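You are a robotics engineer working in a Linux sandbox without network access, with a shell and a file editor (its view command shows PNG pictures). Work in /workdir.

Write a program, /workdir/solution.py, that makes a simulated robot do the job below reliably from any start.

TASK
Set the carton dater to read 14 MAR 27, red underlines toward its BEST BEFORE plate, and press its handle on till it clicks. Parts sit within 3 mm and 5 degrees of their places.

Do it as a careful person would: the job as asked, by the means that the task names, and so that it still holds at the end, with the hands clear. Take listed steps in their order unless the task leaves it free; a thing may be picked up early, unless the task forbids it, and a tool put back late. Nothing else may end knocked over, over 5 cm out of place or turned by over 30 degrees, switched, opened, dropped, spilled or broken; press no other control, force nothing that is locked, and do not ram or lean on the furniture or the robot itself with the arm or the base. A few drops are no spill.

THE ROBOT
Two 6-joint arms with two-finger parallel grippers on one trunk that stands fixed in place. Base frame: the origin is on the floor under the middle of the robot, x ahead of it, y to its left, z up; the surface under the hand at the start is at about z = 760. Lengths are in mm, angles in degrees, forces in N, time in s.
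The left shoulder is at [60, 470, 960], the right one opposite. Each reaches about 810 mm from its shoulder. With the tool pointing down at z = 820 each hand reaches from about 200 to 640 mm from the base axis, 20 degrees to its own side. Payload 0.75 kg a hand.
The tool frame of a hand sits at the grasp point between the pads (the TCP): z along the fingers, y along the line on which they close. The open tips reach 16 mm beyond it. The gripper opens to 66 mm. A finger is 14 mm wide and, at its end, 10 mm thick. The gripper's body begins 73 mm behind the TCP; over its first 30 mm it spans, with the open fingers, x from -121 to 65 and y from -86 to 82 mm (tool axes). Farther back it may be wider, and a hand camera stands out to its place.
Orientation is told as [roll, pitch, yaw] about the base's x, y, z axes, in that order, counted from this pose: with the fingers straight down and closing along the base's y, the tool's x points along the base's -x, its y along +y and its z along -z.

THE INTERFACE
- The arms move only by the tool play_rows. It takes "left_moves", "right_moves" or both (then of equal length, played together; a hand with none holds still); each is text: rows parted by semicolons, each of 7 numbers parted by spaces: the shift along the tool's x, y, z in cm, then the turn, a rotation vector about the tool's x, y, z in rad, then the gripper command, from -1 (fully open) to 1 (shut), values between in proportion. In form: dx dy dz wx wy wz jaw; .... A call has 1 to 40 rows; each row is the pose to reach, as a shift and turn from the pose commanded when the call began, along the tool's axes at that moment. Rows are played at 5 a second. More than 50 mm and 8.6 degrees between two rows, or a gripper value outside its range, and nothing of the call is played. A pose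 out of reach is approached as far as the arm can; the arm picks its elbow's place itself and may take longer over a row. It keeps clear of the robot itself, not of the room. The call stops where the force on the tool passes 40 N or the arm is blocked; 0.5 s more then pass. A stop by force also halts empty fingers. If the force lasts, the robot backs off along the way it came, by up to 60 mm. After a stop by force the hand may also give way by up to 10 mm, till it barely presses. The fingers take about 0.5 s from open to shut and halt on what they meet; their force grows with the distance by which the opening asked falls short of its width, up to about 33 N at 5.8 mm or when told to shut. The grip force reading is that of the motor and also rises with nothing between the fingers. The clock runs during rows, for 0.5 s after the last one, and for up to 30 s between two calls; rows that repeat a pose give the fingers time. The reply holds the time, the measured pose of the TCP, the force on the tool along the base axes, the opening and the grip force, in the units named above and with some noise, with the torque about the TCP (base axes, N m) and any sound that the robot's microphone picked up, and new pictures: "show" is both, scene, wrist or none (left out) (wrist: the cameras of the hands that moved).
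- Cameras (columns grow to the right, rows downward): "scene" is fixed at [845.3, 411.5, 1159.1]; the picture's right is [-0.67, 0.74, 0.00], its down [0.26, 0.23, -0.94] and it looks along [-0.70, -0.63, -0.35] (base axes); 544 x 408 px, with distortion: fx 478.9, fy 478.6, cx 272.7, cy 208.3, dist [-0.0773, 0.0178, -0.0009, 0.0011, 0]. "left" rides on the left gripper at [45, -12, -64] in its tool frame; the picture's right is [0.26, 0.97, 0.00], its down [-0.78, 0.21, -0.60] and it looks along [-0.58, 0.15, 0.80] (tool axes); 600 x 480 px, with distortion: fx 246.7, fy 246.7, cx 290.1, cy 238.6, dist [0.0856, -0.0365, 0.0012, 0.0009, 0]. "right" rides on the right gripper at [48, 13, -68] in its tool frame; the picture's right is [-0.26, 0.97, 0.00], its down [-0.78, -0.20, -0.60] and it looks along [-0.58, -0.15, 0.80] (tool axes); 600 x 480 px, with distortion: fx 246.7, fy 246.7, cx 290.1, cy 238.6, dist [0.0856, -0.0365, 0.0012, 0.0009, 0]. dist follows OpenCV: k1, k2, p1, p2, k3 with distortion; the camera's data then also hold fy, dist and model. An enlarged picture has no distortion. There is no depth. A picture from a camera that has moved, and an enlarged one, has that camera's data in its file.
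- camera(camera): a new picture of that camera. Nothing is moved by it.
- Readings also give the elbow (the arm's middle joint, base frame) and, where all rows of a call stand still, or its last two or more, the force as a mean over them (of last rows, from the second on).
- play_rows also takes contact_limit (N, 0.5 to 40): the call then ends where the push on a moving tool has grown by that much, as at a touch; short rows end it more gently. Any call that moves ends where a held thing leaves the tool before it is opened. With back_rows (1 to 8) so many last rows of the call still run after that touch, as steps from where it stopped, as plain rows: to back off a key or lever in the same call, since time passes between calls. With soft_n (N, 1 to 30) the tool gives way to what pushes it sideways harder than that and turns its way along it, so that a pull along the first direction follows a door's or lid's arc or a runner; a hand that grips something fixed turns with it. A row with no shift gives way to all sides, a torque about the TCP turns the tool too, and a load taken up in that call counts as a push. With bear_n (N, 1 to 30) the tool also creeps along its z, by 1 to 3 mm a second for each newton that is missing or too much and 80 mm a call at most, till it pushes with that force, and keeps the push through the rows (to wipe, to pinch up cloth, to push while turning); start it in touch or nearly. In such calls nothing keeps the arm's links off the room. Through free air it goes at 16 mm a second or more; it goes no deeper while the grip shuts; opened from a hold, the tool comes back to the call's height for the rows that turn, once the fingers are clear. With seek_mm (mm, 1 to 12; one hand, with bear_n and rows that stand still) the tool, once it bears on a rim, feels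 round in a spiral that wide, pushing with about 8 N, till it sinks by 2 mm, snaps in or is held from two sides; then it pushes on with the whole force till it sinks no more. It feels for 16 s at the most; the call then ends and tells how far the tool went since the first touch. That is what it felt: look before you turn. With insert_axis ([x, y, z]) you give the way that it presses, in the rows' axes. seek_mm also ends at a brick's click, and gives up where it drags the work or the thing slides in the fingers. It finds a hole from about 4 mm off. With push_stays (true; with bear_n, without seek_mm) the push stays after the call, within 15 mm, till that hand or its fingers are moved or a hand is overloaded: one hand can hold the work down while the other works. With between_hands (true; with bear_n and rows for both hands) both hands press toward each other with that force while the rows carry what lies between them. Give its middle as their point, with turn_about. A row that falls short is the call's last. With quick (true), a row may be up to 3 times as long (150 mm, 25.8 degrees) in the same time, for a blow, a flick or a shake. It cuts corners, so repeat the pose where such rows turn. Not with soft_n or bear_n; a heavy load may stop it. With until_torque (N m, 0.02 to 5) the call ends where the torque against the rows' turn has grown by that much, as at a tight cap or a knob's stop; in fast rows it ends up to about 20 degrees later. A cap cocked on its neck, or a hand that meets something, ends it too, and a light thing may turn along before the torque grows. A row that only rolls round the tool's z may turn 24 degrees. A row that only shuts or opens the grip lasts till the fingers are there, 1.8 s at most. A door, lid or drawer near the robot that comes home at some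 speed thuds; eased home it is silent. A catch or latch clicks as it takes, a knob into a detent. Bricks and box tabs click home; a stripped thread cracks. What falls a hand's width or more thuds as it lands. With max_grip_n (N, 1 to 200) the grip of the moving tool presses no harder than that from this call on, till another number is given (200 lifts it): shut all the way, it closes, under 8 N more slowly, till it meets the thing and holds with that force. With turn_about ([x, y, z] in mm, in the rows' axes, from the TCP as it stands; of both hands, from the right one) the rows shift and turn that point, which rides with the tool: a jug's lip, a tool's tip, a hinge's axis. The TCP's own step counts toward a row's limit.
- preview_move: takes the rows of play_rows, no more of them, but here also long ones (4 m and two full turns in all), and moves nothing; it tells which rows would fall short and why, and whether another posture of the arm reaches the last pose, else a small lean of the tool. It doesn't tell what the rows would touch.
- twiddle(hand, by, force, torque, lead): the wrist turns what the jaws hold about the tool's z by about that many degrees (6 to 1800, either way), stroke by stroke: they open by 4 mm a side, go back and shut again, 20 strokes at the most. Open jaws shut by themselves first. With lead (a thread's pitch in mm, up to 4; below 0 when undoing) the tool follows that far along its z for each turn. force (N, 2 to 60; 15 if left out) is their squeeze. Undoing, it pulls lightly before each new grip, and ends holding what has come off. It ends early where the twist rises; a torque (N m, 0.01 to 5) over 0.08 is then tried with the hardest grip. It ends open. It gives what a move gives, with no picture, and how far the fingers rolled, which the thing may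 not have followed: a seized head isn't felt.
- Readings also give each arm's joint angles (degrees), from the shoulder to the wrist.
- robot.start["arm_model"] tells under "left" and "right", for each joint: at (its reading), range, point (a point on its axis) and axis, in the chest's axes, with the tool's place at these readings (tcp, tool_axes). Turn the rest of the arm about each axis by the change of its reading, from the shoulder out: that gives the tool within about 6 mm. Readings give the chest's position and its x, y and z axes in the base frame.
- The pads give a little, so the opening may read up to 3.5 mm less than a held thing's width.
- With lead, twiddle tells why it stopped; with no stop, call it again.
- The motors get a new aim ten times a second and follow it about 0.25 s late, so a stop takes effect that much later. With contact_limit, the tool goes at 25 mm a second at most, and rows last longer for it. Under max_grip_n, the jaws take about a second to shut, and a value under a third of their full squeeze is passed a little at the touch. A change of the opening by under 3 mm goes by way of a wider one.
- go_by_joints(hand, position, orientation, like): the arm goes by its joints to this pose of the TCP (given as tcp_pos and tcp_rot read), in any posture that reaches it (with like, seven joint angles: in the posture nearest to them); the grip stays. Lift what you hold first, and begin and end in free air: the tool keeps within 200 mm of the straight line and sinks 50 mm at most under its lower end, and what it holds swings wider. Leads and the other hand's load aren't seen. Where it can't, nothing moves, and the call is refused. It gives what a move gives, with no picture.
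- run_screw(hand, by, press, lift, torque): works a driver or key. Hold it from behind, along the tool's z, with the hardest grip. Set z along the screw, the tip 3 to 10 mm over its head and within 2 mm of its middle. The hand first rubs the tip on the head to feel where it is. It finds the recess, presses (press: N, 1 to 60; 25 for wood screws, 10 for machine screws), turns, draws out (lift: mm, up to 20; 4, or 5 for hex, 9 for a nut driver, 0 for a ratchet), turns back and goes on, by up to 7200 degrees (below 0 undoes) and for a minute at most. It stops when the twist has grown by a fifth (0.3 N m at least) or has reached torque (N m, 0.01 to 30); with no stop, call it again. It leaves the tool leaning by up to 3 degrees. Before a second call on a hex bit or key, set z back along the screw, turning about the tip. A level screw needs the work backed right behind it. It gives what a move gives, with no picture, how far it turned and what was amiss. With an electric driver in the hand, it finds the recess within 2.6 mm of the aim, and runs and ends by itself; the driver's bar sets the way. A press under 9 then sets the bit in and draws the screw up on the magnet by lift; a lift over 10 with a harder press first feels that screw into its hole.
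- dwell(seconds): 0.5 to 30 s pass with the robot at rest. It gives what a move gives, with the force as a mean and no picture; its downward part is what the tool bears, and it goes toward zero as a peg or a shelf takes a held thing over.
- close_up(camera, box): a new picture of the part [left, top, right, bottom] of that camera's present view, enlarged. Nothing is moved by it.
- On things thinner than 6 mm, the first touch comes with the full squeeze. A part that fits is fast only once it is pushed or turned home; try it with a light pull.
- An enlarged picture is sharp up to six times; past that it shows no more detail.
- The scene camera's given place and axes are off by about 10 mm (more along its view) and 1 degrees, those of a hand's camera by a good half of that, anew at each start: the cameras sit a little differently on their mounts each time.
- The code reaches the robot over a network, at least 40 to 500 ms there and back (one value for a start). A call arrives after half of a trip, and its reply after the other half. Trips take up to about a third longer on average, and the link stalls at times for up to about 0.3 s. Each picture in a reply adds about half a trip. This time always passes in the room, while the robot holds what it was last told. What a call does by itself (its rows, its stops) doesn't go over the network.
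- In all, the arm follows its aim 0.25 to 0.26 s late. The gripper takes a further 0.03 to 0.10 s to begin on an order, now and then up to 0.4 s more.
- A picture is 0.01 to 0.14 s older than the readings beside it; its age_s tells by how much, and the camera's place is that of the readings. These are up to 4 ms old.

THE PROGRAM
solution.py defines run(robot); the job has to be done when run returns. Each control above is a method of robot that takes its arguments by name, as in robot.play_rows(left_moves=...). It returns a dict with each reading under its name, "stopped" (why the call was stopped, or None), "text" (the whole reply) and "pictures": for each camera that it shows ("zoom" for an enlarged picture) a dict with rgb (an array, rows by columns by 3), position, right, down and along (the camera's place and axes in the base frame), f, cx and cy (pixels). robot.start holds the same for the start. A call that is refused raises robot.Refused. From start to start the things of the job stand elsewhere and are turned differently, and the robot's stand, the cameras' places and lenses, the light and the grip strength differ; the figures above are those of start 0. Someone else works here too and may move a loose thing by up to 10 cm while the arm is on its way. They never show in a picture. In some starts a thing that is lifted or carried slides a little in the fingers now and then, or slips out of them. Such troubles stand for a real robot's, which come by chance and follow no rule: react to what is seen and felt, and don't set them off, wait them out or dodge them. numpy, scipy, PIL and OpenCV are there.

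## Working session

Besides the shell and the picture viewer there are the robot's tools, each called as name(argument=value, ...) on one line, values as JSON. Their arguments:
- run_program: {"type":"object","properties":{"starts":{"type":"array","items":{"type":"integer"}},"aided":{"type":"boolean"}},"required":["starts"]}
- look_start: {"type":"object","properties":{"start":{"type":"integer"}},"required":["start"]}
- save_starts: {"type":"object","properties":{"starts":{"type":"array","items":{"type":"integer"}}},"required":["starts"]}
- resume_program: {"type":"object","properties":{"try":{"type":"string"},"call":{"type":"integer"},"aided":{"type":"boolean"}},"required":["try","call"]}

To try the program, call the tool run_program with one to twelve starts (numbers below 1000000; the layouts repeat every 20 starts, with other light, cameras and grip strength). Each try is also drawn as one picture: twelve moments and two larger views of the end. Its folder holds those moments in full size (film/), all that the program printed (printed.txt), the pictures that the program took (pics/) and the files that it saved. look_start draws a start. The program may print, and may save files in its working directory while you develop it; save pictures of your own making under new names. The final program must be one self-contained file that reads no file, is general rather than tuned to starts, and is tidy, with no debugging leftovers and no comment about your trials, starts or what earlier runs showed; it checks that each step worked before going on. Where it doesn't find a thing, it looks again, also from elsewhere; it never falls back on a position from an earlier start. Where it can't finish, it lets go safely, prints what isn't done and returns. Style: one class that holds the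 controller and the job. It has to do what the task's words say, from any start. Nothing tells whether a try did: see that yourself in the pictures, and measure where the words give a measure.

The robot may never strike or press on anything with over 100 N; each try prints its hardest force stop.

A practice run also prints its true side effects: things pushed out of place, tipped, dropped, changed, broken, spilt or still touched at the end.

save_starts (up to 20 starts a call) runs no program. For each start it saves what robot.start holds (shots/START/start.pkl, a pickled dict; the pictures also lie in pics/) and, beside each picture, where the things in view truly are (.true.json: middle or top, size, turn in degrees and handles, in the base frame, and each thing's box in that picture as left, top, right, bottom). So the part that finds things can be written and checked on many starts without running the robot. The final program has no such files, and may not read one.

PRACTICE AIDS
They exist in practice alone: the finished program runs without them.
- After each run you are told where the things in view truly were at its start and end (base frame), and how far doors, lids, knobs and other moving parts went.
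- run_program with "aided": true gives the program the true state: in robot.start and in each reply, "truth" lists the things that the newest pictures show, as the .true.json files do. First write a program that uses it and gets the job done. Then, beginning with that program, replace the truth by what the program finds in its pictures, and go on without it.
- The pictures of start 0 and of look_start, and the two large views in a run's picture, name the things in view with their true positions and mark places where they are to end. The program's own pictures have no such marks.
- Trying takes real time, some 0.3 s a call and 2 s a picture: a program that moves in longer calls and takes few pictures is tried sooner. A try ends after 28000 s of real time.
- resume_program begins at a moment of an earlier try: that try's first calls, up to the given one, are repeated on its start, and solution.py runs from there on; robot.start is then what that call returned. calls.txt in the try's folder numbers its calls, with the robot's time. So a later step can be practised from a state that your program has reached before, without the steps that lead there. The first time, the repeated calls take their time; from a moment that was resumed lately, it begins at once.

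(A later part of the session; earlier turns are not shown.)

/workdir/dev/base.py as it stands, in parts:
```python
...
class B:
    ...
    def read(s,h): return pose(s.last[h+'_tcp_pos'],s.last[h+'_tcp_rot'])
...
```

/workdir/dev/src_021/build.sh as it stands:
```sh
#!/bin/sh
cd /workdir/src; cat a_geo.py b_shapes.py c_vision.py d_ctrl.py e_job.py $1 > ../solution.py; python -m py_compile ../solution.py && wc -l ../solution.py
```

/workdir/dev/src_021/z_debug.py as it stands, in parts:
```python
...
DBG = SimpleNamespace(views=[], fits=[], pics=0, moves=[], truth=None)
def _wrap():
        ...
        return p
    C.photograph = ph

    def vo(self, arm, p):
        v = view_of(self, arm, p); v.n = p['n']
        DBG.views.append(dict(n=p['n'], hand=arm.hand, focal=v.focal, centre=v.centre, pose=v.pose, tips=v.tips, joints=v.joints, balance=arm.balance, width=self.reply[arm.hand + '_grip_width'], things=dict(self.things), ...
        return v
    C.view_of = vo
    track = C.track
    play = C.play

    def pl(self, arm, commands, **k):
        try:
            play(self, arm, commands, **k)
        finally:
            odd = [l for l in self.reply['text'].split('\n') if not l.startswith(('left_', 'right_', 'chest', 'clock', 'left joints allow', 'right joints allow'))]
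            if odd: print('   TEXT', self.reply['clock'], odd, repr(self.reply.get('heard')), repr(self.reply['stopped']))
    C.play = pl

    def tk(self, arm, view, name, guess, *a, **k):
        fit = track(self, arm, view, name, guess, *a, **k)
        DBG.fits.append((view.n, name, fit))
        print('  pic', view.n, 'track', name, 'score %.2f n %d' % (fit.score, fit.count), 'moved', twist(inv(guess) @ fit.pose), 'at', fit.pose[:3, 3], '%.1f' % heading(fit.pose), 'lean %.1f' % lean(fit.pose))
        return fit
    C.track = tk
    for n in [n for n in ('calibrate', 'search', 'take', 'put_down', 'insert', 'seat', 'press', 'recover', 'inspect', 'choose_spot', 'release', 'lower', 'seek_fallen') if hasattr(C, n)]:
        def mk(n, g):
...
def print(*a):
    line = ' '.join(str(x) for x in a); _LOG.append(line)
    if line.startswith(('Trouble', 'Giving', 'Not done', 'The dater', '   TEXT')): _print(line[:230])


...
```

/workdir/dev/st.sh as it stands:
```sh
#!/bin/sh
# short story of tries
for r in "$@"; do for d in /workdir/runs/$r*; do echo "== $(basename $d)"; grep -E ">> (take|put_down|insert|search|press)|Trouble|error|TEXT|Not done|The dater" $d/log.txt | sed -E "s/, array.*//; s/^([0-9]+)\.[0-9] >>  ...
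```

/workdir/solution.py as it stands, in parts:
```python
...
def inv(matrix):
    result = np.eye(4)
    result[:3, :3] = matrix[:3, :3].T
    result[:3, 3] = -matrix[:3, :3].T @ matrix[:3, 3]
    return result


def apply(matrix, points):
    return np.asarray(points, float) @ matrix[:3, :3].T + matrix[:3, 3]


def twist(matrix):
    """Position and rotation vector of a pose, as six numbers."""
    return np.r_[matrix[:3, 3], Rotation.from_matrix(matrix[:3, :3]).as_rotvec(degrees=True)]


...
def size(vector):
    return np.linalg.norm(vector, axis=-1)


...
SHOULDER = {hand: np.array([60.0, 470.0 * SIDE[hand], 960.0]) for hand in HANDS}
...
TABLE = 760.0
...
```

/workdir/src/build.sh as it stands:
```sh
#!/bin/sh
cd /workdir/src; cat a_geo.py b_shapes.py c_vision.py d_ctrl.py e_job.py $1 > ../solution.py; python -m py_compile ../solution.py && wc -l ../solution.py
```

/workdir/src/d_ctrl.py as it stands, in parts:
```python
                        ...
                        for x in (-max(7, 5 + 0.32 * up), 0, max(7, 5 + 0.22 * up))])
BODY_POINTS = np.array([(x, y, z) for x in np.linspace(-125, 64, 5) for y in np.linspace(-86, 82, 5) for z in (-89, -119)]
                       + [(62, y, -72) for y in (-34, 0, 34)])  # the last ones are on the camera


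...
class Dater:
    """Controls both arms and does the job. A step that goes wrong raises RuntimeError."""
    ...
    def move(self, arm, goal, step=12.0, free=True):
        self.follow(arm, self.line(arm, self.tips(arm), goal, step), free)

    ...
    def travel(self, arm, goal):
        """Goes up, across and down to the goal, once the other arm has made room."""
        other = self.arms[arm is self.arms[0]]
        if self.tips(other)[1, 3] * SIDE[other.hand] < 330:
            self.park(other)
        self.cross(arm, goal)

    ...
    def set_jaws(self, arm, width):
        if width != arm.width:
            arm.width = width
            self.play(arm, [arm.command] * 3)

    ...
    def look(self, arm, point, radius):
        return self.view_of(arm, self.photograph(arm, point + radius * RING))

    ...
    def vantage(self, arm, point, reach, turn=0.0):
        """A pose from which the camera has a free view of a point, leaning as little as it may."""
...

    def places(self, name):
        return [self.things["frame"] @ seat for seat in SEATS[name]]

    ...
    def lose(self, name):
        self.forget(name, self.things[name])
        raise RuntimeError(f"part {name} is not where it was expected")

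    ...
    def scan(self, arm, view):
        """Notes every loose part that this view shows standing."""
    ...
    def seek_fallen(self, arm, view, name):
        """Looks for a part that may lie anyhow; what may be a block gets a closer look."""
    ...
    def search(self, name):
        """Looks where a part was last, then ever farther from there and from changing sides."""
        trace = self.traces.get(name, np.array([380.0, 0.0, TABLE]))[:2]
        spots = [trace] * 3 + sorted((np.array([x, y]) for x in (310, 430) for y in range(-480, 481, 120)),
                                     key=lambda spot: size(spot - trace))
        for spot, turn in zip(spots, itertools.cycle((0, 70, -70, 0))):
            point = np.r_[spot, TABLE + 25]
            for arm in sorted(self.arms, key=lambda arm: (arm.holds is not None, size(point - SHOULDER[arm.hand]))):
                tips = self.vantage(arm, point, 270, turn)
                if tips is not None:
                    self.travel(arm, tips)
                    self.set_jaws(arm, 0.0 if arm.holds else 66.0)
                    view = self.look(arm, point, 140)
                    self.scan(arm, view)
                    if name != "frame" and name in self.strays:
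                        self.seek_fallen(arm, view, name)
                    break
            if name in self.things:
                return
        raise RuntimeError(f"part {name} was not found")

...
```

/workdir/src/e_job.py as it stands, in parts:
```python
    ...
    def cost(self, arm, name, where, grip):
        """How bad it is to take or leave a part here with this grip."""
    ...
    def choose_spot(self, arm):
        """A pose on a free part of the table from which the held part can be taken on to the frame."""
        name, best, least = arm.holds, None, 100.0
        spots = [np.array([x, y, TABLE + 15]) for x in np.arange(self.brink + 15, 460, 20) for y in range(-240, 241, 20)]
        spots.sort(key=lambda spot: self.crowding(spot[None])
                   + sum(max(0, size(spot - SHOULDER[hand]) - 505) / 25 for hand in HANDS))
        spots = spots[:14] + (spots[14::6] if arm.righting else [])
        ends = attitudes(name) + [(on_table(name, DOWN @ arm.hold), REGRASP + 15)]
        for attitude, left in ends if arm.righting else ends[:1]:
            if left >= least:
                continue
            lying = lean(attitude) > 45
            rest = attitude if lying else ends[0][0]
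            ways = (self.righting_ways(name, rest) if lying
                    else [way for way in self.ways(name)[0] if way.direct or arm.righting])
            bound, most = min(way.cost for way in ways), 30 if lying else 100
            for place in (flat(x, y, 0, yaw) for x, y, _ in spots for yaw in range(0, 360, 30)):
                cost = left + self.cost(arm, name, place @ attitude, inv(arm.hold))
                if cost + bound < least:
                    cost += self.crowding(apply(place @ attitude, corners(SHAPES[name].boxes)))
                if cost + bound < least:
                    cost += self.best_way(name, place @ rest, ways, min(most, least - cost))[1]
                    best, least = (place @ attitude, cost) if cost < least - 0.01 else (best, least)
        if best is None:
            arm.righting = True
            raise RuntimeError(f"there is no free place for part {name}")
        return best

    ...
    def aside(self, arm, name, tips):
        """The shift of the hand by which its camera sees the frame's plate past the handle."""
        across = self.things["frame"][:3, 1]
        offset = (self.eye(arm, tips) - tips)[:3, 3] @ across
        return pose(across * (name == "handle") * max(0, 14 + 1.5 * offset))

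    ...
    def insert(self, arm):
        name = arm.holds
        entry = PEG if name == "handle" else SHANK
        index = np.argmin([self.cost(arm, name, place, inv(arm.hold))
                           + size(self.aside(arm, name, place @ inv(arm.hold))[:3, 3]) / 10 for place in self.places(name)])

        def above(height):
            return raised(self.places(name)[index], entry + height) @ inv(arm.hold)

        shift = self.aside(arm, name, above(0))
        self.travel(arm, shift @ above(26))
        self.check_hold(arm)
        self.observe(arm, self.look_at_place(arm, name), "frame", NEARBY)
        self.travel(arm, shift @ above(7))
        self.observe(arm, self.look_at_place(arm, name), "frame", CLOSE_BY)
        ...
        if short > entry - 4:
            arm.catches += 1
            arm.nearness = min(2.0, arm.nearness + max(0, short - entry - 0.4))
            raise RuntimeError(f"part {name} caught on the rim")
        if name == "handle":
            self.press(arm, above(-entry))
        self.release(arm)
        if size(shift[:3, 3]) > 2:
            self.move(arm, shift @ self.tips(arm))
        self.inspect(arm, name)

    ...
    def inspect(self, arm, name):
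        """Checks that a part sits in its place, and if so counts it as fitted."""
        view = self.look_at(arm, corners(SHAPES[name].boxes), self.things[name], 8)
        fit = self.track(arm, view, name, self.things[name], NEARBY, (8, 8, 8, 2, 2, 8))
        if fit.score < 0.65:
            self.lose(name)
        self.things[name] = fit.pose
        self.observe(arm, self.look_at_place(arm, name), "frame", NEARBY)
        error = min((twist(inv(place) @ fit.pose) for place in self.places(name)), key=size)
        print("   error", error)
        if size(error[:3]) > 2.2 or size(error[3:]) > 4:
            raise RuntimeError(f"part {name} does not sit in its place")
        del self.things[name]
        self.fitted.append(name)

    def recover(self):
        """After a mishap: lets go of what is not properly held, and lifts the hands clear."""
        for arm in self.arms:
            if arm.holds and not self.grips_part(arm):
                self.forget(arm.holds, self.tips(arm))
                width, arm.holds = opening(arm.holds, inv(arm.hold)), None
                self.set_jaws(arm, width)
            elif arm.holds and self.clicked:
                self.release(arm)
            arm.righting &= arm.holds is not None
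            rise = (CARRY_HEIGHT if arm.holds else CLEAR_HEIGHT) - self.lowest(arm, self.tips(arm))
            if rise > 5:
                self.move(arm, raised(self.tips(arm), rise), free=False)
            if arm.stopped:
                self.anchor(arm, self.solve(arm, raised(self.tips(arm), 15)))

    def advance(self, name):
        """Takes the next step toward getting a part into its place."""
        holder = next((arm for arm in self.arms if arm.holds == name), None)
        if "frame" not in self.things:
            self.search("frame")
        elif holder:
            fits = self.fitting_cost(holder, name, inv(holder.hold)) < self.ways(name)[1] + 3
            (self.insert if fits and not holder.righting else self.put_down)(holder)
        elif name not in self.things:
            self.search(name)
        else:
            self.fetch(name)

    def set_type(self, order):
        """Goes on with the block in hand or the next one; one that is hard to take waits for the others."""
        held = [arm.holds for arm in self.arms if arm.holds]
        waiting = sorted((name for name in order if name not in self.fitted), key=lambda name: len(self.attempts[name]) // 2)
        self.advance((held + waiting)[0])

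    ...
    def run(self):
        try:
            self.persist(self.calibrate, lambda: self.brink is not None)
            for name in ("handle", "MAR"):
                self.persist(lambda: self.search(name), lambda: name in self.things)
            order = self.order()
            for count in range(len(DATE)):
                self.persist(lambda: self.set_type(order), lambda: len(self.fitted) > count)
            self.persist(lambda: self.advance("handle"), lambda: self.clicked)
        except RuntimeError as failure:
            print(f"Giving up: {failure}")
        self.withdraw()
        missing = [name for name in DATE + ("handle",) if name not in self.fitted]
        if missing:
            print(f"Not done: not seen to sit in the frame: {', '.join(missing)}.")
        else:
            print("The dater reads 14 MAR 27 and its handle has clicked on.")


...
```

```bash
cd /workdir/src; python - <<'E'
def sub(f,a,b):
    s=open(f).read();assert s.count(a)==1,(f,a,s.count(a));open(f,'w').write(s.replace(a,b))
sub('d_ctrl.py','''    def places(self, name):
''','''    def watch(self, point, reach, turn=0.0):
        """Takes a camera, if it may be that of an empty hand, to a view of a point. Tells whose it is."""
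        for arm in sorted(self.arms, key=lambda arm: (arm.holds is not None, size(point - SHOULDER[arm.hand]))):
            tips = self.vantage(arm, point, reach, turn)
            if tips is not None:
                self.travel(arm, tips)
                self.set_jaws(arm, 0.0 if arm.holds else 66.0)
                return arm
        return None

    def places(self, name):
''')
s=open('d_ctrl.py').read()
a=s.index("            for arm in sorted(self.arms, key=lambda arm: (arm.holds is not None, size(point - SHOULDER[arm.hand]))):\n                tips = self.vantage(arm, point, 270");b=s.index('            if name in self.things:\n                return\n        raise RuntimeError(f"part {name} was not found")')
s=s[:a]+'''            arm = self.watch(point, 270, turn)
            if arm:
                view = self.look(arm, point, 140)
                self.scan(arm, view)
                if name != "frame" and name in self.strays:
                    self.seek_fallen(arm, view, name)
'''+s[b:]
open('d_ctrl.py','w').write(s)
sub('e_job.py','''            self.move(arm, shift @ self.tips(arm))
        self.inspect''','''            self.move(arm, inv(shift) @ self.tips(arm))
        self.inspect''')
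sub('e_job.py','''        print("   error", error)
''','')
sub('e_job.py','''    def recover(self):
''','''    def review(self):
        """Looks again, from the side of the frame's plate, at the handle that has clicked."""
        self.things["handle"] = self.places("handle")[0]
        arm = self.watch(apply(self.things["frame"], (0, -45, 30)), 180)
        if arm is None:
            raise RuntimeError("neither camera gets a view of the frame")
        self.inspect(arm, "handle")

    def recover(self):
''')
sub('e_job.py','''            self.search("frame")
        elif holder:''','''            self.search("frame")
        elif self.clicked and not holder:
            self.review()
        elif holder:''')
sub('e_job.py','''lambda: self.advance("handle"), lambda: self.clicked)''','''lambda: self.advance("handle"), lambda: "handle" in self.fitted)''')
sub('z_debug.py','''    track = C.track
''','''    track = C.track
    inspect = C.inspect

    def ins(self, arm, name):
        try:
            inspect(self, arm, name)
        finally:
            fit = next((f for _, n, f in DBG.fits[::-1] if n == name), None)
            if 'frame' in self.things: print('   error', min((twist(inv(place) @ fit.pose) for place in self.places(name)), key=size))
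    C.inspect = ins
''')
open('t_review.py','w').write('''

def _inject2():
    inspect = Dater.inspect; n = [0]

    def ins(self, arm, name):
        if name == 'handle' and not n[0]:
            n[0] = 1; self.lose('frame' if self.things['frame'][1, 3] < 0 else 'handle')
        inspect(self, arm, name)
    Dater.inspect = ins


_inject2()
''')
E
./build.sh; awk 'length>120{print FILENAME":"FNR": "length}' ../solution.py; python -m pyflakes ../solution.py 2>&1 | head; python -m pycodestyle --max-line-length=120 ../solution.py 2>&1 | head -5
```

```text
1536 ../solution.py
../solution.py:680: 122
../solution.py:1278: 121
../solution.py:1395: 124
../solution.py:1487: 125
python3.13: No module named pyflakes
python3.13: No module named pycodestyle
```

```bash
cd /workdir/src; python - <<'E'
def sub(f,a,b):
    s=open(f).read();assert s.count(a)==1,(f,a,s.count(a));open(f,'w').write(s.replace(a,b))
sub('d_ctrl.py','''BODY_POINTS = np.array([(x, y, z) for x in np.linspace(-125, 64, 5) for y in np.linspace(-86, 82, 5) for z in (-89, -119)]
                       + [(62, y, -72) for y in (-34, 0, 34)])  # the last ones are on the camera
''','''BODY_POINTS = np.array([*itertools.product(np.linspace(-125, 64, 5), np.linspace(-86, 82, 5), (-89, -119)),
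                        *((62, y, -72) for y in (-34, 0, 34))])  # the last three are on the camera
''')
sub('e_job.py','''        spots = [np.array([x, y, TABLE + 15]) for x in np.arange(self.brink + 15, 460, 20) for y in range(-240, 241, 20)]
''','''        spots = [np.array([x, y, TABLE + 15])
                 for x in np.arange(self.brink + 15, 460, 20) for y in range(-240, 241, 20)]
''')
sub('e_job.py','''        index = np.argmin([self.cost(arm, name, place, inv(arm.hold))
                           + size(self.aside(arm, name, place @ inv(arm.hold))[:3, 3]) / 10 for place in self.places(name)])
''','''        index = np.argmin([self.cost(arm, name, place, inv(arm.hold))
                           + size(self.aside(arm, name, place @ inv(arm.hold))[:3, 3]) / 10
                           for place in self.places(name)])
''')
sub('e_job.py','''        waiting = sorted((name for name in order if name not in self.fitted), key=lambda name: len(self.attempts[name]) // 2)
''','''        waiting = [name for name in order if name not in self.fitted]
        waiting.sort(key=lambda name: len(self.attempts[name]) // 2)
''')
E
./build.sh; awk 'length>120{print FILENAME":"FNR": "length}' ../solution.py; ./build.sh "z_debug.py t_review.py"; cd ../dev; export OMP_NUM_THREADS=1; for s in 8 17; do python mock.py $s 2>&1 | tail -4; done
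```

```text
1539 ../solution.py
1664 ../solution.py
  File "<string>", line 1611, in w
  File "<string>", line 1589, in ins
  File "<string>", line 1589, in <genexpr>
AttributeError: 'NoneType' object has no attribute 'pose'
  File "<string>", line 1611, in w
  File "<string>", line 1589, in ins
  File "<string>", line 1589, in <genexpr>
AttributeError: 'NoneType' object has no attribute 'pose'
```

```bash
cd /workdir/src; sed -i "s/if 'frame' in self.things: print('   error'/if fit and 'frame' in self.things: print('   error'/" z_debug.py; ./build.sh "z_debug.py t_review.py"; cd ../dev; export OMP_NUM_THREADS=1; for s in 8 17; do python mock.py $s 2>&1 | tail -4; done
```

```text
1664 ../solution.py
Trouble: part handle is not where it was expected
The dater reads 14 MAR 27 and its handle has clicked on.
calls 116 clock 166
Trouble: part frame is not where it was expected
The dater reads 14 MAR 27 and its handle has clicked on.
calls 118 clock 166
```

run_program(starts=[60,62,63,64,65,67,68,70,74,78])

```text
start 60: the program ran to its end; ended at 816 s after 422 calls; force stops 0; side effects: none; picture: runs/023_start60/film.png
truly, at the start (base frame, mm): dater frame middle [430.0, -130.0, 774.0], turned 72.0 degrees; digit seven block middle [388.0, 178.0, 781.0], turned -106.0 degrees; digit one block middle [365.0, 97.0, 781.0], turned -106.0 degrees; march block middle [448.0, 161.0, 781.0], turned -106.0 degrees; digit two block middle [436.0, 120.0, 781.0], turned -106.0 degrees; digit four block middle [414.0, 40.0, 781.0], turned -106.0 degrees; dater handle middle [373.0, -317.0, 794.0], turned -117.0 degrees; may block middle [377.0, 137.0, 781.0], turned -106.0 degrees; digit three block middle [354.0, 56.0, 781.0], turned -106.0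 degrees; digit nine block middle [425.0, 80.0, 781.0], turned -106.0 degrees; type case middle [401.0, 109.0, 767.0], turned -106.0 degrees; teacup middle [570.0, 50.0, 791.0], turned 60.0 degrees; thank-you card middle [560.0, 190.0, 761.0], turned -95.0 degrees; teacup middle [580.0, -70.0, 791.0], turned -70.0 degrees; sealed nutmeg pouch middle [575.0, -235.0, 767.0]; teaspoon middle [660.0, 20.0, 767.0], turned -85.0 degrees
truly, at the end (base frame, mm): dater frame middle [429.0, -132.0, 774.0], turned 72.0 degrees; digit seven block middle [438.0, -88.0, 777.0], turned 72.0 degrees; digit one block middle [410.0, -172.0, 777.0], turned 72.0 degrees; march block middle [423.0, -130.0, 777.0], turned 72.0 degrees; digit two block middle [430.0, -109.0, 777.0], turned 72.0 degrees; digit four block middle [417.0, -151.0, 777.0], turned 72.0 degrees; dater handle middle [423.0, -130.0, 812.0], turned 72.0 degrees; may block middle [376.0, 138.0, 781.0], turned -105.0 degrees; waybill sticker middle [575.0, -420.0, 761.0], turned -94.0 degrees; label backing card middle [575.0, -420.0, 760.0], turned -94.0 degrees; open mango pouch middle [610.0, 365.0, 768.0]; sealed nutmeg pouch middle [575.0, -235.0, 767.0]; type case middle [400.0, 109.0, 767.0], turned -105.0 degrees; thank-you card middle [560.0, 190.0, 761.0], turned -95.0 degrees; digit nine block middle [424.0, 81.0, 781.0], turned -105.0 degrees; digit three block middle [354.0, 56.0, 781.0], turned -105.0 degrees
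   TEXT 778.8 ['heard: snap'] 'snap' None
Trouble: part frame is not where it was expected
The dater reads 14 MAR 27 and its handle has clicked on.

start 62: the program ran to its end; ended at 919 s after 448 calls; force stops 0; side effects: none; picture: runs/023_start62/film.png
truly, at the start (base frame, mm): dater frame middle [457.0, -97.0, 774.0], turned -141.0 degrees; digit seven block middle [389.0, 251.0, 781.0], turned -77.0 degrees; digit one block middle [408.0, 170.0, 781.0], turned -77.0 degrees; march block middle [449.0, 266.0, 781.0], turned -77.0 degrees; digit two block middle [459.0, 225.0, 781.0], turned -77.0 degrees; digit four block middle [478.0, 143.0, 781.0], turned -77.0 degrees; dater handle middle [425.0, -224.0, 794.0], turned 166.0 degrees; digit three block middle [418.0, 129.0, 781.0], turned -77.0 degrees; may block middle [398.0, 211.0, 781.0], turned -77.0 degrees; digit nine block middle [468.0, 184.0, 781.0], turned -77.0 degrees; type case middle [433.0, 197.0, 767.0], turned -77.0 degrees; teacup middle [620.0, 200.0, 791.0], turned 60.0 degrees; teacup middle [630.0, 80.0, 791.0], turned -70.0 degrees; sealed nutmeg pouch middle [625.0, -85.0, 767.0]; waybill sticker middle [625.0, -270.0, 761.0], turned -94.0 degrees; label backing card middle [625.0, -270.0, 760.0], turned -94.0 degrees
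truly, at the end (base frame, mm): dater frame middle [455.0, -99.0, 774.0], turned -142.0 degrees; digit seven block middle [424.0, -130.0, 777.0], turned -142.0 degrees; digit one block middle [493.0, -76.0, 777.0], turned -141.0 degrees; march block middle [459.0, -103.0, 777.0], turned -142.0 degrees; digit two block middle [441.0, -117.0, 777.0], turned -142.0 degrees; digit four block middle [476.0, -89.0, 777.0], turned -142.0 degrees; dater handle middle [458.0, -104.0, 812.0], turned 38.0 degrees; may block middle [398.0, 211.0, 781.0], turned -77.0 degrees; type case middle [433.0, 198.0, 767.0], turned -77.0 degrees; digit nine block middle [468.0, 185.0, 781.0], turned -77.0 degrees; digit three block middle [418.0, 129.0, 781.0], turned -77.0 degrees; thank-you card middle [610.0, 340.0, 761.0], turned -95.0 degrees; waybill sticker middle [625.0, -270.0, 761.0], turned -94.0 degrees; label backing card middle [625.0, -270.0, 760.0], turned -94.0 degrees; teacup middle [620.0, 200.0, 791.0], turned 60.0 degrees; open mango pouch middle [660.0, 515.0, 768.0]
truly, parts that move: kettle switch turns from 0 (shut) to 14 (open) degrees: 0 at the start, 0 to 0 on the way, 0 at the end
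   TEXT 892.5 ['heard: snap'] 'snap' None
Trouble: part frame is not where it was expected
The dater reads 14 MAR 27 and its handle has clicked on.

start 63: the program ran to its end; ended at 675 s after 329 calls; force stops 0; side effects: none; picture: runs/023_start63/film.png
truly, at the start (base frame, mm): dater frame middle [432.0, 41.0, 774.0], turned -77.0 degrees; digit seven block middle [348.0, 334.0, 781.0], turned -117.0 degrees; digit one block middle [310.0, 259.0, 781.0], turned -117.0 degrees; march block middle [403.0, 306.0, 781.0], turned -117.0 degrees; digit two block middle [384.0, 268.0, 781.0], turned -117.0 degrees; digit four block middle [346.0, 193.0, 781.0], turned -117.0 degrees; dater handle middle [326.0, -152.0, 794.0], turned 73.0 degrees; digit nine block middle [365.0, 231.0, 781.0], turned -117.0 degrees; digit three block middle [291.0, 222.0, 781.0], turned -117.0 degrees; may block middle [329.0, 296.0, 781.0], turned -117.0 degrees; type case middle [347.0, 264.0, 767.0], turned -117.0 degrees; teacup middle [570.0, 250.0, 791.0], turned 60.0 degrees; teacup middle [580.0, 130.0, 791.0], turned -70.0 degrees; thank-you card middle [560.0, 390.0, 761.0], turned -95.0 degrees; sealed nutmeg pouch middle [575.0, -35.0, 767.0]; teaspoon middle [660.0, 220.0, 767.0], turned -85.0 degrees
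truly, at the end (base frame, mm): dater frame middle [429.0, 42.0, 774.0], turned -76.0 degrees; digit seven block middle [446.0, 1.0, 777.0], turned -76.0 degrees; digit one block middle [424.0, 86.0, 777.0], turned -76.0 degrees; march block middle [435.0, 43.0, 777.0], turned -76.0 degrees; digit two block middle [441.0, 22.0, 777.0], turned -76.0 degrees; digit four block middle [430.0, 65.0, 777.0], turned -76.0 degrees; dater handle middle [435.0, 44.0, 812.0], turned -76.0 degrees; may block middle [329.0, 297.0, 781.0], turned -117.0 degrees; type case middle [347.0, 264.0, 767.0], turned -117.0 degrees; digit nine block middle [365.0, 231.0, 781.0], turned -117.0 degrees; digit three block middle [290.0, 222.0, 781.0], turned -117.0 degrees; thank-you card middle [560.0, 390.0, 761.0], turned -95.0 degrees; teacup middle [570.0, 250.0, 791.0], turned 60.0 degrees; waybill sticker middle [575.0, -220.0, 761.0], turned -94.0 degrees; label backing card middle [575.0, -220.0, 760.0], turned -94.0 degrees; teacup middle [580.0, 130.0, 791.0], turned -70.0 degrees
truly, parts that move: kettle switch turns from 0 (shut) to 14 (open) degrees: 0 at the start, 0 to 0 on the way, 0 at the end
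Trouble: part 7 caught on the rim
   TEXT 645.2 ['heard: snap'] 'snap' None
Trouble: part handle is not where it was expected
The dater reads 14 MAR 27 and its handle has clicked on.

start 64: the program ran to its end; ended at 639 s after 337 calls; force stops 0; side effects: none; picture: runs/023_start64/film.png
truly, at the start (base frame, mm): dater frame middle [348.0, -55.0, 774.0], turned -110.0 degrees; digit seven block middle [333.0, 201.0, 781.0], turned -71.0 degrees; digit one block middle [360.0, 121.0, 781.0], turned -71.0 degrees; march block middle [392.0, 221.0, 781.0], turned -71.0 degrees; digit two block middle [405.0, 181.0, 781.0], turned -71.0 degrees; digit four block middle [433.0, 102.0, 781.0], turned -71.0 degrees; dater handle middle [404.0, -321.0, 794.0], turned 30.0 degrees; may block middle [347.0, 161.0, 781.0], turned -71.0 degrees; digit three block middle [374.0, 82.0, 781.0], turned -71.0 degrees; digit nine block middle [419.0, 141.0, 781.0], turned -71.0 degrees; type case middle [383.0, 151.0, 767.0], turned -71.0 degrees; teacup middle [570.0, 150.0, 791.0], turned 60.0 degrees; teacup middle [580.0, 30.0, 791.0], turned -70.0 degrees; sealed nutmeg pouch middle [575.0, -135.0, 767.0]; thank-you card middle [560.0, 290.0, 761.0], turned -95.0 degrees; waybill sticker middle [575.0, -320.0, 761.0], turned -94.0 degrees
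truly, at the end (base frame, mm): dater frame middle [347.0, -55.0, 774.0], turned -109.0 degrees; digit seven block middle [339.0, -98.0, 777.0], turned -109.0 degrees; digit one block middle [367.0, -15.0, 777.0], turned -109.0 degrees; march block middle [352.0, -57.0, 777.0], turned -109.0 degrees; digit two block middle [346.0, -77.0, 777.0], turned -109.0 degrees; digit four block middle [360.0, -36.0, 777.0], turned -109.0 degrees; dater handle middle [353.0, -57.0, 812.0], turned 71.0 degrees; may block middle [346.0, 161.0, 781.0], turned -71.0 degrees; type case middle [382.0, 151.0, 767.0], turned -71.0 degrees; digit nine block middle [418.0, 141.0, 781.0], turned -71.0 degrees; thank-you card middle [560.0, 290.0, 761.0], turned -95.0 degrees; waybill sticker middle [575.0, -320.0, 761.0], turned -94.0 degrees; label backing card middle [575.0, -320.0, 760.0], turned -94.0 degrees; open mango pouch middle [610.0, 465.0, 768.0]; digit three block middle [373.0, 82.0, 781.0], turned -71.0 degrees; teacup middle [570.0, 150.0, 791.0], turned 60.0 degrees
   TEXT 613.5 ['heard: snap'] 'snap' None
Trouble: part frame is not where it was expected
The dater reads 14 MAR 27 and its handle has clicked on.

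start 65: the simulator could not run this start; take another

start 67: the program ran to its end; ended at 864 s after 417 calls; force stops 0; side effects: none; picture: runs/023_start67/film.png
truly, at the start (base frame, mm): dater frame middle [404.0, -82.0, 774.0], turned -102.0 degrees; digit seven block middle [338.0, 279.0, 781.0], turned -81.0 degrees; digit one block middle [351.0, 196.0, 781.0], turned -81.0 degrees; march block middle [399.0, 288.0, 781.0], turned -81.0 degrees; digit two block middle [406.0, 246.0, 781.0], turned -81.0 degrees; digit four block middle [418.0, 163.0, 781.0], turned -81.0 degrees; dater handle middle [365.0, -258.0, 794.0], turned -119.0 degrees; digit three block middle [357.0, 154.0, 781.0], turned -81.0 degrees; digit nine block middle [412.0, 205.0, 781.0], turned -81.0 degrees; may block middle [344.0, 237.0, 781.0], turned -81.0 degrees; type case middle [378.0, 221.0, 767.0], turned -81.0 degrees; teacup middle [620.0, 200.0, 791.0], turned 60.0 degrees; teacup middle [630.0, 80.0, 791.0], turned -70.0 degrees; sealed nutmeg pouch middle [625.0, -85.0, 767.0]; waybill sticker middle [625.0, -270.0, 761.0], turned -94.0 degrees; label backing card middle [625.0, -270.0, 760.0], turned -94.0 degrees
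truly, at the end (base frame, mm): dater frame middle [401.0, -85.0, 774.0], turned -103.0 degrees; digit seven block middle [398.0, -128.0, 777.0], turned -103.0 degrees; digit one block middle [417.0, -43.0, 777.0], turned -103.0 degrees; march block middle [407.0, -86.0, 777.0], turned -103.0 degrees; digit two block middle [402.0, -107.0, 777.0], turned -103.0 degrees; digit four block middle [412.0, -64.0, 777.0], turned -103.0 degrees; dater handle middle [407.0, -86.0, 812.0], turned -103.0 degrees; may block middle [344.0, 238.0, 781.0], turned -81.0 degrees; type case middle [378.0, 222.0, 767.0], turned -81.0 degrees; digit nine block middle [412.0, 206.0, 781.0], turned -81.0 degrees; digit three block middle [357.0, 155.0, 781.0], turned -81.0 degrees; thank-you card middle [610.0, 340.0, 761.0], turned -95.0 degrees; waybill sticker middle [625.0, -270.0, 761.0], turned -94.0 degrees; label backing card middle [625.0, -270.0, 760.0], turned -94.0 degrees; teacup middle [620.0, 200.0, 791.0], turned 60.0 degrees; open mango pouch middle [660.0, 515.0, 768.0]
Trouble: part handle is not where it was expected
   TEXT 842.3 ['heard: snap'] 'snap' None
Trouble: part frame is not where it was expected
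The dater reads 14 MAR 27 and its handle has clicked on.

start 68: the program ran to its end; ended at 675 s after 355 calls; force stops 0; side effects: none; picture: runs/023_start68/film.png
truly, at the start (base frame, mm): dater frame middle [350.0, 25.0, 774.0], turned -76.0 degrees; digit seven block middle [407.0, 321.0, 781.0], turned -87.0 degrees; digit one block middle [412.0, 237.0, 781.0], turned -87.0 degrees; march block middle [469.0, 324.0, 781.0], turned -87.0 degrees; digit two block middle [449.0, 282.0, 789.0], turned -16.0 degrees; digit four block middle [476.0, 198.0, 781.0], turned -87.0 degrees; dater handle middle [407.0, -161.0, 794.0], turned 60.0 degrees; may block middle [410.0, 279.0, 781.0], turned -87.0 degrees; digit three block middle [414.0, 195.0, 781.0], turned -87.0 degrees; digit nine block middle [474.0, 240.0, 781.0], turned -87.0 degrees; type case middle [442.0, 260.0, 767.0], turned -87.0 degrees; sealed nutmeg pouch middle [625.0, -85.0, 767.0]; teacup middle [630.0, 80.0, 791.0], turned -70.0 degrees; teacup middle [620.0, 200.0, 791.0], turned 60.0 degrees; thank-you card middle [610.0, 340.0, 761.0], turned -95.0 degrees; waybill sticker middle [625.0, -270.0, 761.0], turned -94.0 degrees
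truly, at the end (base frame, mm): dater frame middle [352.0, 29.0, 774.0], turned -76.0 degrees; digit seven block middle [369.0, -12.0, 777.0], turned -76.0 degrees; digit one block middle [348.0, 73.0, 777.0], turned -76.0 degrees; march block middle [358.0, 30.0, 777.0], turned -76.0 degrees; digit two block middle [364.0, 9.0, 777.0], turned -76.0 degrees; digit four block middle [353.0, 52.0, 777.0], turned -76.0 degrees; dater handle middle [358.0, 31.0, 812.0], turned 104.0 degrees; may block middle [410.0, 279.0, 781.0], turned -87.0 degrees; type case middle [442.0, 260.0, 767.0], turned -87.0 degrees; digit nine block middle [474.0, 240.0, 781.0], turned -87.0 degrees; digit three block middle [414.0, 195.0, 781.0], turned -87.0 degrees; thank-you card middle [610.0, 340.0, 761.0], turned -95.0 degrees; waybill sticker middle [625.0, -270.0, 761.0], turned -94.0 degrees; label backing card middle [625.0, -270.0, 760.0], turned -94.0 degrees; teacup middle [620.0, 200.0, 791.0], turned 60.0 degrees; open mango pouch middle [660.0, 515.0, 768.0]
truly, parts that move: kettle switch turns from 0 (shut) to 14 (open) degrees: 0 at the start, 0 to 0 on the way, 0 at the end
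   TEXT 544.5 ['stopped in row 9 (right hand): the held thing left the tool; the commanded pose is now the measured one'] None 'stopped in row 9 (right hand): the held thing left the tool; the commanded pose is now the measured on
Trouble: the right arm was stopped in row 9 (right hand): the held thing left the tool; the commanded pose is now the measured one
   TEXT 587.0 ['stopped in row 9 (right hand): the held thing left the tool; the commanded pose is now the measured one'] None 'stopped in row 9 (right hand): the held thing left the tool; the commanded pose is now the measured on
Trouble: the right arm was stopped in row 9 (right hand): the held thing left the tool; the commanded pose is now the measured one
   TEXT 649.6 ['heard: snap'] 'snap' None
Trouble: part handle is not where it was expected
The dater reads 14 MAR 27 and its handle has clicked on.

start 70: the program ran to its end; ended at 908 s after 491 calls; force stops 0; side effects: none; picture: runs/023_start70/film.png
truly, at the start (base frame, mm): dater frame middle [423.0, -90.0, 774.0], turned -78.0 degrees; digit seven block middle [331.0, 251.0, 781.0], turned -59.0 degrees; digit one block middle [374.0, 179.0, 781.0], turned -59.0 degrees; march block middle [385.0, 283.0, 781.0], turned -59.0 degrees; digit two block middle [406.0, 247.0, 781.0], turned -59.0 degrees; digit four block middle [449.0, 174.0, 781.0], turned -59.0 degrees; dater handle middle [343.0, -272.0, 794.0], turned -29.0 degrees; digit three block middle [396.0, 143.0, 781.0], turned -59.0 degrees; may block middle [353.0, 215.0, 781.0], turned -59.0 degrees; sealed nutmeg pouch middle [575.0, -135.0, 767.0]; digit nine block middle [428.0, 211.0, 781.0], turned -59.0 degrees; type case middle [390.0, 213.0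, 767.0], turned -59.0 degrees; waybill sticker middle [575.0, -320.0, 761.0], turned -94.0 degrees; label backing card middle [575.0, -320.0, 760.0], turned -94.0 degrees; teacup middle [580.0, 30.0, 791.0], turned -70.0 degrees; teacup middle [570.0, 150.0, 791.0], turned 60.0 degrees
truly, at the end (base frame, mm): dater frame middle [421.0, -91.0, 774.0], turned -78.0 degrees; digit seven block middle [437.0, -132.0, 777.0], turned -78.0 degrees; digit one block middle [418.0, -47.0, 777.0], turned -78.0 degrees; march block middle [428.0, -90.0, 777.0], turned -78.0 degrees; digit two block middle [432.0, -112.0, 777.0], turned -78.0 degrees; digit four block middle [423.0, -69.0, 777.0], turned -78.0 degrees; dater handle middle [427.0, -90.0, 812.0], turned -78.0 degrees; may block middle [353.0, 215.0, 781.0], turned -59.0 degrees; digit nine block middle [428.0, 211.0, 781.0], turned -59.0 degrees; type case middle [390.0, 213.0, 767.0], turned -59.0 degrees; digit three block middle [396.0, 143.0, 781.0], turned -59.0 degrees; thank-you card middle [560.0, 290.0, 761.0], turned -95.0 degrees; waybill sticker middle [575.0, -320.0, 761.0], turned -94.0 degrees; label backing card middle [575.0, -320.0, 760.0], turned -94.0 degrees; open mango pouch middle [610.0, 465.0, 768.0]; teacup middle [570.0, 150.0, 791.0], turned 60.0 degrees
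truly, parts that move: kettle switch turns from 0 (shut) to 14 (open) degrees: 0 at the start, 0 to 0 on the way, 0 at the end
Trouble: part MAR caught on the rim
Trouble: part MAR caught on the rim
Trouble: part MAR caught on the rim
Trouble: part 4 caught on the rim
Trouble: part 4 caught on the rim
Trouble: part 4 caught on the rim
Trouble: part 4 caught on the rim
Trouble: part 4 caught on the rim
Trouble: part 4 caught on the rim
   TEXT 883.7 ['heard: snap'] 'snap' None
Trouble: part frame is not where it was expected
The dater reads 14 MAR 27 and its handle has clicked on.

start 74: the program ran to its end; ended at 802 s after 369 calls; force stops 0; side effects: none; picture: runs/023_start74/film.png
truly, at the start (base frame, mm): dater frame middle [423.0, -51.0, 774.0], turned -66.0 degrees; digit seven block middle [341.0, 232.0, 781.0], turned -85.0 degrees; digit one block middle [349.0, 148.0, 781.0], turned -85.0 degrees; march block middle [403.0, 237.0, 781.0], turned -85.0 degrees; digit two block middle [407.0, 195.0, 781.0], turned -85.0 degrees; digit four block middle [401.0, 111.0, 789.0], turned -120.0 degrees; dater handle middle [379.0, -222.0, 794.0], turned 166.0 degrees; digit three block middle [353.0, 106.0, 781.0], turned -85.0 degrees; may block middle [345.0, 190.0, 781.0], turned -85.0 degrees; digit nine block middle [411.0, 154.0, 781.0], turned -85.0 degrees; type case middle [378.0, 172.0, 767.0], turned -85.0 degrees; teacup middle [570.0, 150.0, 791.0], turned 60.0 degrees; teacup middle [580.0, 30.0, 791.0], turned -70.0 degrees; sealed nutmeg pouch middle [575.0, -135.0, 767.0]; thank-you card middle [560.0, 290.0, 761.0], turned -95.0 degrees; waybill sticker middle [575.0, -320.0, 761.0], turned -94.0 degrees
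truly, at the end (base frame, mm): dater frame middle [423.0, -52.0, 774.0], turned -66.0 degrees; digit seven block middle [446.0, -90.0, 777.0], turned -66.0 degrees; digit one block middle [411.0, -9.0, 777.0], turned -66.0 degrees; march block middle [429.0, -50.0, 777.0], turned -67.0 degrees; digit two block middle [437.0, -70.0, 777.0], turned -66.0 degrees; digit four block middle [420.0, -29.0, 777.0], turned -66.0 degrees; dater handle middle [428.0, -50.0, 812.0], turned 113.0 degrees; may block middle [345.0, 190.0, 781.0], turned -85.0 degrees; type case middle [378.0, 172.0, 767.0], turned -85.0 degrees; digit nine block middle [411.0, 154.0, 781.0], turned -85.0 degrees; thank-you card middle [560.0, 290.0, 761.0], turned -95.0 degrees; waybill sticker middle [575.0, -320.0, 761.0], turned -94.0 degrees; label backing card middle [575.0, -320.0, 760.0], turned -94.0 degrees; digit three block middle [353.0, 106.0, 781.0], turned -85.0 degrees; open mango pouch middle [610.0, 465.0, 768.0]; teacup middle [570.0, 150.0, 791.0], turned 60.0 degrees
Trouble: part MAR caught on the rim
   TEXT 675.3 ['stopped in row 15 (right hand): the held thing left the tool; the commanded pose is now the measured one'] None 'stopped in row 15 (right hand): the held thing left the tool; the commanded pose is now the measured 
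Trouble: the right arm was stopped in row 15 (right hand): the held thing left the tool; the commanded pose is now the measured one
Trouble: part handle caught on the rim
   TEXT 771.6 ['heard: snap'] 'snap' None
Trouble: part frame is not where it was expected
The dater reads 14 MAR 27 and its handle has clicked on.

start 78: the program ran to its end; ended at 1083 s after 456 calls; force stops 0; side effects: none; picture: runs/023_start78/film.png
truly, at the start (base frame, mm): dater frame middle [375.0, -170.0, 774.0], turned 73.0 degrees; digit seven block middle [323.0, 243.0, 781.0], turned -107.0 degrees; digit one block middle [299.0, 163.0, 781.0], turned -107.0 degrees; march block middle [382.0, 226.0, 781.0], turned -107.0 degrees; digit two block middle [371.0, 185.0, 781.0], turned -107.0 degrees; digit four block middle [347.0, 105.0, 781.0], turned -107.0 degrees; dater handle middle [404.0, 0.0, 794.0], turned -176.0 degrees; may block middle [311.0, 203.0, 781.0], turned -107.0 degrees; digit nine block middle [359.0, 145.0, 781.0], turned -107.0 degrees; digit three block middle [287.0, 122.0, 781.0], turned -107.0 degrees; type case middle [335.0, 174.0, 767.0], turned -107.0 degrees; teacup middle [570.0, 150.0, 791.0], turned 60.0 degrees; teacup middle [580.0, 30.0, 791.0], turned -70.0 degrees; sealed nutmeg pouch middle [575.0, -135.0, 767.0]; thank-you card middle [560.0, 290.0, 761.0], turned -95.0 degrees
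truly, at the end (base frame, mm): dater frame middle [371.0, -175.0, 774.0], turned 73.0 degrees; digit seven block middle [378.0, -132.0, 777.0], turned 73.0 degrees; digit one block middle [353.0, -215.0, 777.0], turned 73.0 degrees; march block middle [365.0, -174.0, 777.0], turned 73.0 degrees; digit two block middle [372.0, -152.0, 777.0], turned 73.0 degrees; digit four block middle [359.0, -195.0, 777.0], turned 73.0 degrees; dater handle middle [365.0, -174.0, 812.0], turned 73.0 degrees; may block middle [311.0, 203.0, 781.0], turned -107.0 degrees; type case middle [334.0, 174.0, 767.0], turned -107.0 degrees; digit nine block middle [358.0, 145.0, 781.0], turned -107.0 degrees; thank-you card middle [560.0, 290.0, 761.0], turned -95.0 degrees; waybill sticker middle [575.0, -320.0, 761.0], turned -94.0 degrees; label backing card middle [575.0, -320.0, 760.0], turned -94.0 degrees; digit three block middle [287.0, 123.0, 781.0], turned -107.0 degrees; open mango pouch middle [610.0, 465.0, 768.0]; teacup middle [570.0, 150.0, 791.0], turned 60.0 degrees
Trouble: the place on the table is taken
Trouble: part 4 is not where it was expected
   TEXT 1040.5 ['heard: snap'] 'snap' None
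Trouble: part frame is not where it was expected
The dater reads 14 MAR 27 and its handle has clicked on.
```

```bash
cd /workdir/dev; ./st.sh 023_start70 | cut -c1-1200; grep -E "offsets" ../runs/023_start70/log.txt; awk '/>> take.*MAR/{f=1} f' ../runs/023_start70/log.txt | grep -E "track (MAR|4|frame)|Trouble|>> (insert|take|put)|error|>> seat" | sed -E 's/score //; s/moved//' | cut -c1-135 | sed -n 1,75p
```

```text
== 023_start70
162 search handle|179 search MAR|188 take L 7|222 put_down L|249 take R 7|276 insert R| error -0.4 0.21 -0.28 -0.11 -0.73 0.14|305 take L 2|338 put_down L|365 take R 2|392 insert R| error 0.02 0.22 -0.56 0.44 -0.64 0.36|427 take L MAR|478 insert L|!! part MAR caught on the rim|509 insert L|!! part MAR caught on the rim|533 insert L|!! part MAR caught on the rim|553 insert L| error -0.18 0.09 0.17 -0.06 0.43 0.25|581 take L 4|603 insert L|!! part 4 caught on the rim|625 insert L|!! part 4 caught on the rim|645 insert L|!! part 4 caught on the rim|664 insert L|!! part 4 caught on the rim|683 insert L|!! part 4 caught on the rim|702 insert L|!! part 4 caught on the rim|718 insert L| error -0.42 0.01 0.2 0.21 -0.12 0.04|747 take L 1|786 insert L| error 0.2 0.09 -0.73 0.25 -1.48 -0.28|824 take R handle|861 insert R| TEXT 883.7 heard: snap snap None|885 press R|!! part frame is not where it was expected|890 search frame| error 0.02 -0.31 0.21 0.43 -0.01 0.04|The dater reads 14 MAR 27 and its handle has clicked on.|

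left offsets [ 0.38  0.18 -0.37  0.16  2.28 -1.75] mount [ 0.24 -0.33 -0.03] cam [ 43.96 -10.43 -79.79] bal [0.93 0.99 1.1 ]
right offsets [ 0.81  0.23 -0.43 -1.67  0.59  0.78] mount [ 0.06 -0.35  0.  ] cam [ 46.49  13.65 -87.81] bal [0.97 0.98 1.05]
427.2 >> take ['left', 'MAR', array([  0.,   0.,  -7.,   0., 150.,   0.])]
  pic 51 track MAR 1.00 n 297  [-0.49 -0.25  2.96 -0.    0.26  0.36] at [380.15 285.19 797.68] -58.8 lean 0.3
  pic 52 track MAR 1.00 n 304  [-0.04 -0.14 -0.12  0.1   0.15 -0.11] at [380.01 285.16 797.56] -58.9 lean 0.2
  pic 53 track MAR 0.93 n 275  [-0.29  0.07 -0.02  0.08  1.11  0.26] at [377.97 286.37 826.24] -58.3 lean 1.6
478.7 >> insert ['left']
  pic 54 track MAR 0.93 n 279  [ 0.05 -0.01 -0.03 -0.91 -0.06  0.01] at [427.49 -87.49 845.44] -77.0 lean 0.9
  pic 55 track frame 0.98 n 395  [-0.5   0.82 -0.7  -0.09  0.09 -0.  ] at [420.64 -87.9  777.58] -77.2 lean 0.1
  pic 56 track frame 0.91 n 440  [ 0.35 -0.23 -0.04  0.1  -0.03  0.05] at [420.5  -88.29 777.54] -77.2 lean 0.1
  pic 57 track MAR 0.93 n 275  [-0.07  0.01  0.03  0.35  0.03 -0.1 ] at [425.54 -85.73 816.14] -77.3 lean 0.3
493.5 >> seat ['left', array([426.35, -86.96, 792.04,   0.  ,   0.  , -77.16]), '.']
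Trouble: part MAR caught on the rim
509.0 >> insert ['left']
  pic 58 track MAR 0.91 n 267  [ 0.02  0.   -0.02  0.41  0.03  0.02] at [425.07 -86.51 834.2 ] -77.4 lean 0.4
  pic 59 track frame 0.94 n 431  [-0.17  0.16  0.1  -0.16  0.04 -0.09] at [420.61 -88.09 777.64] -77.2 lean 0.2
  pic 60 track frame 0.92 n 437  [ 0.05 -0.35 -0.16  0.12 -0.02  0.01] at [420.28 -88.21 777.48] -77.2 lean 0.1
  pic 61 track MAR 0.93 n 278  [ 0.07 -0.01 -0.03 -0.58 -0.13  0.  ] at [424.76 -87.29 813.81] -77.2 lean 1.0
514.2 >> seat ['left', array([426.13, -86.89, 791.98,   0.  ,   0.  , -77.24]), '.']
Trouble: part MAR caught on the rim
533.0 >> insert ['left']
  pic 62 track MAR 0.92 n 271  [-0.09  0.    0.06  0.17  0.05 -0.13] at [425.6  -86.15 831.75] -77.4 lean 0.2
  pic 63 track frame 0.94 n 435  [-0.26  0.2   0.11 -0.18  0.05  0.  ] at [420.41 -87.91 777.59] -77.2 lean 0.2
  pic 64 track frame 0.96 n 459  [ 0.26 -0.12  0.02 -0.05  0.   -0.  ] at [420.35 -88.2  777.61] -77.2 lean 0.0
  pic 65 track MAR 0.94 n 278  [ 0.04 -0.   -0.02 -0.25 -0.05 -0.03] at [426.89 -87.   818.69] -77.3 lean 0.4
538.4 >> seat ['left', array([426.2 , -88.07, 792.11,   0.  ,   0.  , -77.24]), '.']
Trouble: part MAR caught on the rim
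553.9 >> insert ['left']
  pic 66 track MAR 0.91 n 270  [-0.04  0.04  0.02  0.63  0.03  0.12] at [425.56 -86.48 832.23] -77.2 lean 0.6
  pic 67 track frame 0.93 n 433  [-0.23  0.1   0.04 -0.16  0.05 -0.01] at [420.4  -87.95 777.66] -77.2 lean 0.2
  pic 68 track frame 0.91 n 436  [ 0.36 -0.28 -0.31  0.11 -0.04  0.02] at [420.2  -88.36 777.35] -77.2 lean 0.1
  pic 69 track MAR 0.91 n 268  [ 0.02 -0.   -0.01  0.21 -0.02  0.02] at [425.31 -86.66 818.4 ] -77.0 lean 0.2
559.0 >> seat ['left', array([426.9 , -86.19, 791.85,   0.  ,   0.  , -77.22]), '.']
  pic 70 track MAR 0.99 n 291  [ 0.77 -0.59  0.03 -0.06  0.43  0.21] at [426.83 -87.81 791.96] -77.0 lean 0.4
  pic 71 track frame 0.97 n 452  [ 1.11  0.49 -0.05 -0.23 -0.03  0.02] at [420.93 -89.33 777.3 ] -77.2 lean 0.2
   error [-0.18  0.09  0.17 -0.06  0.43  0.25]
581.8 >> take ['left', '4', array([  0.,   0.,  -7.,   0., 150.,   0.])]
  pic 72 track 4 1.00 n 282  [-0.31  0.2   0.36  0.09  0.03  0.15] at [445.28 177.37 797.97] -58.8 lean 0.1
  pic 73 track 4 0.95 n 264  [-0.39 -0.11 -0.2   0.    0.01  0.08] at [444.99 177.65 797.76] -58.7 lean 0.0
  pic 74 track 4 0.91 n 250  [-0.09  0.05 -0.46 -0.04  0.56  0.23] at [444.14 177.57 828.46] -58.4 lean 0.9
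603.2 >> insert ['left']
  pic 75 track 4 0.92 n 253  [ 0.07 -0.   -0.05 -0.14 -0.11  0.04] at [421.11 -66.89 837.35] -77.2 lean 0.4
  pic 76 track frame 0.97 n 498  [ 0.18  0.28  0.23  0.08 -0.06 -0.01] at [421.23 -89.44 777.53] -77.2 lean 0.1
  pic 77 track frame 0.95 n 432  [-0.28 -0.13 -0.12  0.11 -0.04  0.  ] at [421.05 -89.21 777.41] -77.2 lean 0.1
  pic 78 track 4 0.91 n 251  [-0.16 -0.01  0.1   0.08  0.3  -0.05] at [422.99 -67.02 817.98] -77.1 lean 0.1
614.1 >> seat ['left', array([422.03, -66.42, 791.91,   0.  ,   0.  , -77.21]), '.']
Trouble: part 4 caught on the rim
625.4 >> insert ['left']
  pic 79 track 4 0.89 n 249  [-0.02  0.02  0.04  0.52 -0.04  0.2 ] at [420.59 -65.5  833.32] -77.1 lean 0.3
  pic 80 track frame 0.94 n 482  [ 0.15 -0.06  0.2   0.12 -0.05  0.02] at [421.02 -89.36 777.6 ] -77.2 lean 0.1
  pic 81 track frame 0.96 n 394  [ 0.1  -0.23 -0.08  0.12 -0.03 -0.02] at [420.82 -89.52 777.52] -77.2 lean 0.1
  pic 82 track 4 0.90 n 248  [-0.    0.   -0.01  0.11  0.04  0.  ] at [421.55 -66.56 815.31] -77.1 lean 0.1
630.5 >> seat ['left', array([421.8 , -66.73, 792.02,   0.  ,   0.  , -77.21]), '.']
Trouble: part 4 caught on the rim
645.9 >> insert ['left']
  pic 83 track 4 0.90 n 248  [-0.   -0.01  0.1   0.01 -0.23 -0.02] at [421.14 -66.91 836.58] -77.2 lean 0.3
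  pic 84 track frame 0.97 n 495  [ 0.02  0.19 -0.24  0.11 -0.06  0.  ] at [421.01 -89.49 777.29] -77.2 lean 0.1
  pic 85 track frame 0.96 n 385  [-0.13  0.13  0.18  0.11 -0.03 -0.  ] at [421.11 -89.33 777.47] -77.2 lean 0.1
  pic 86 track 4 0.92 n 252  [ 0.01  0.01 -0.01  0.09  0.17 -0.05] at [421.93 -66.4  813.44] -77.0 lean 0.2
651.3 >> seat ['left', array([422.09, -67.75, 791.97,   0.  ,   0.  , -77.21]), '.']
Trouble: part 4 caught on the rim
664.0 >> insert ['left']
  pic 87 track 4 0.91 n 252  [ 0.13 -0.01 -0.07 -0.22 -0.44  0.05] at [423.25 -67.01 836.09] -76.9 lean 0.7
  pic 88 track frame 0.97 n 506  [ 0.06  0.2  -0.09  0.09 -0.03 -0.01] at [421.31 -89.35 777.38] -77.2 lean 0.1
  pic 89 track frame 0.95 n 379  [-0.03 -0.49 -0.05  0.11 -0.05 -0.01] at [420.83 -89.43 777.33] -77.2 lean 0.1
  pic 90 track 4 0.91 n 250  [-0.14  0.01  0.09  0.13  0.38 -0.08] at [420.27 -66.22 815.02] -77.5 lean 0.5
669.2 >> seat ['left', array([422.66, -65.8 , 791.83,   0.  ,   0.  , -77.22]), '.']
Trouble: part 4 caught on the rim
683.2 >> insert ['left']
  pic 91 track 4 0.89 n 246  [-0.02 -0.01  0.06 -0.26 -0.13 -0.07] at [422.08 -66.89 834.92] -77.1 lean 0.3
  pic 92 track frame 0.97 n 510  [-0.11 -0.15  0.    0.1  -0.05  0.02] at [420.66 -89.35 777.33] -77.2 lean 0.1
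  pic 93 track frame 0.94 n 398  [ 0.14  0.32  0.19  0.11 -0.05 -0.  ] at [420.99 -89.42 777.53] -77.2 lean 0.1
  pic 94 track 4 0.90 n 247  [-0.01 -0.    0.01 -0.15  0.02 -0.12] at [422.21 -67.17 814.88] -77.1 lean 0.2
688.2 >> seat ['left', array([420.78, -66.64, 792.03,   0.  ,   0.  , -77.21]), '.']
Trouble: part 4 caught on the rim
702.0 >> insert ['left']
  pic 95 track 4 0.89 n 246  [ 0.03  0.01 -0.02  0.28  0.02  0.03] at [421.03 -64.77 834.85] -77.3 lean 0.3
```

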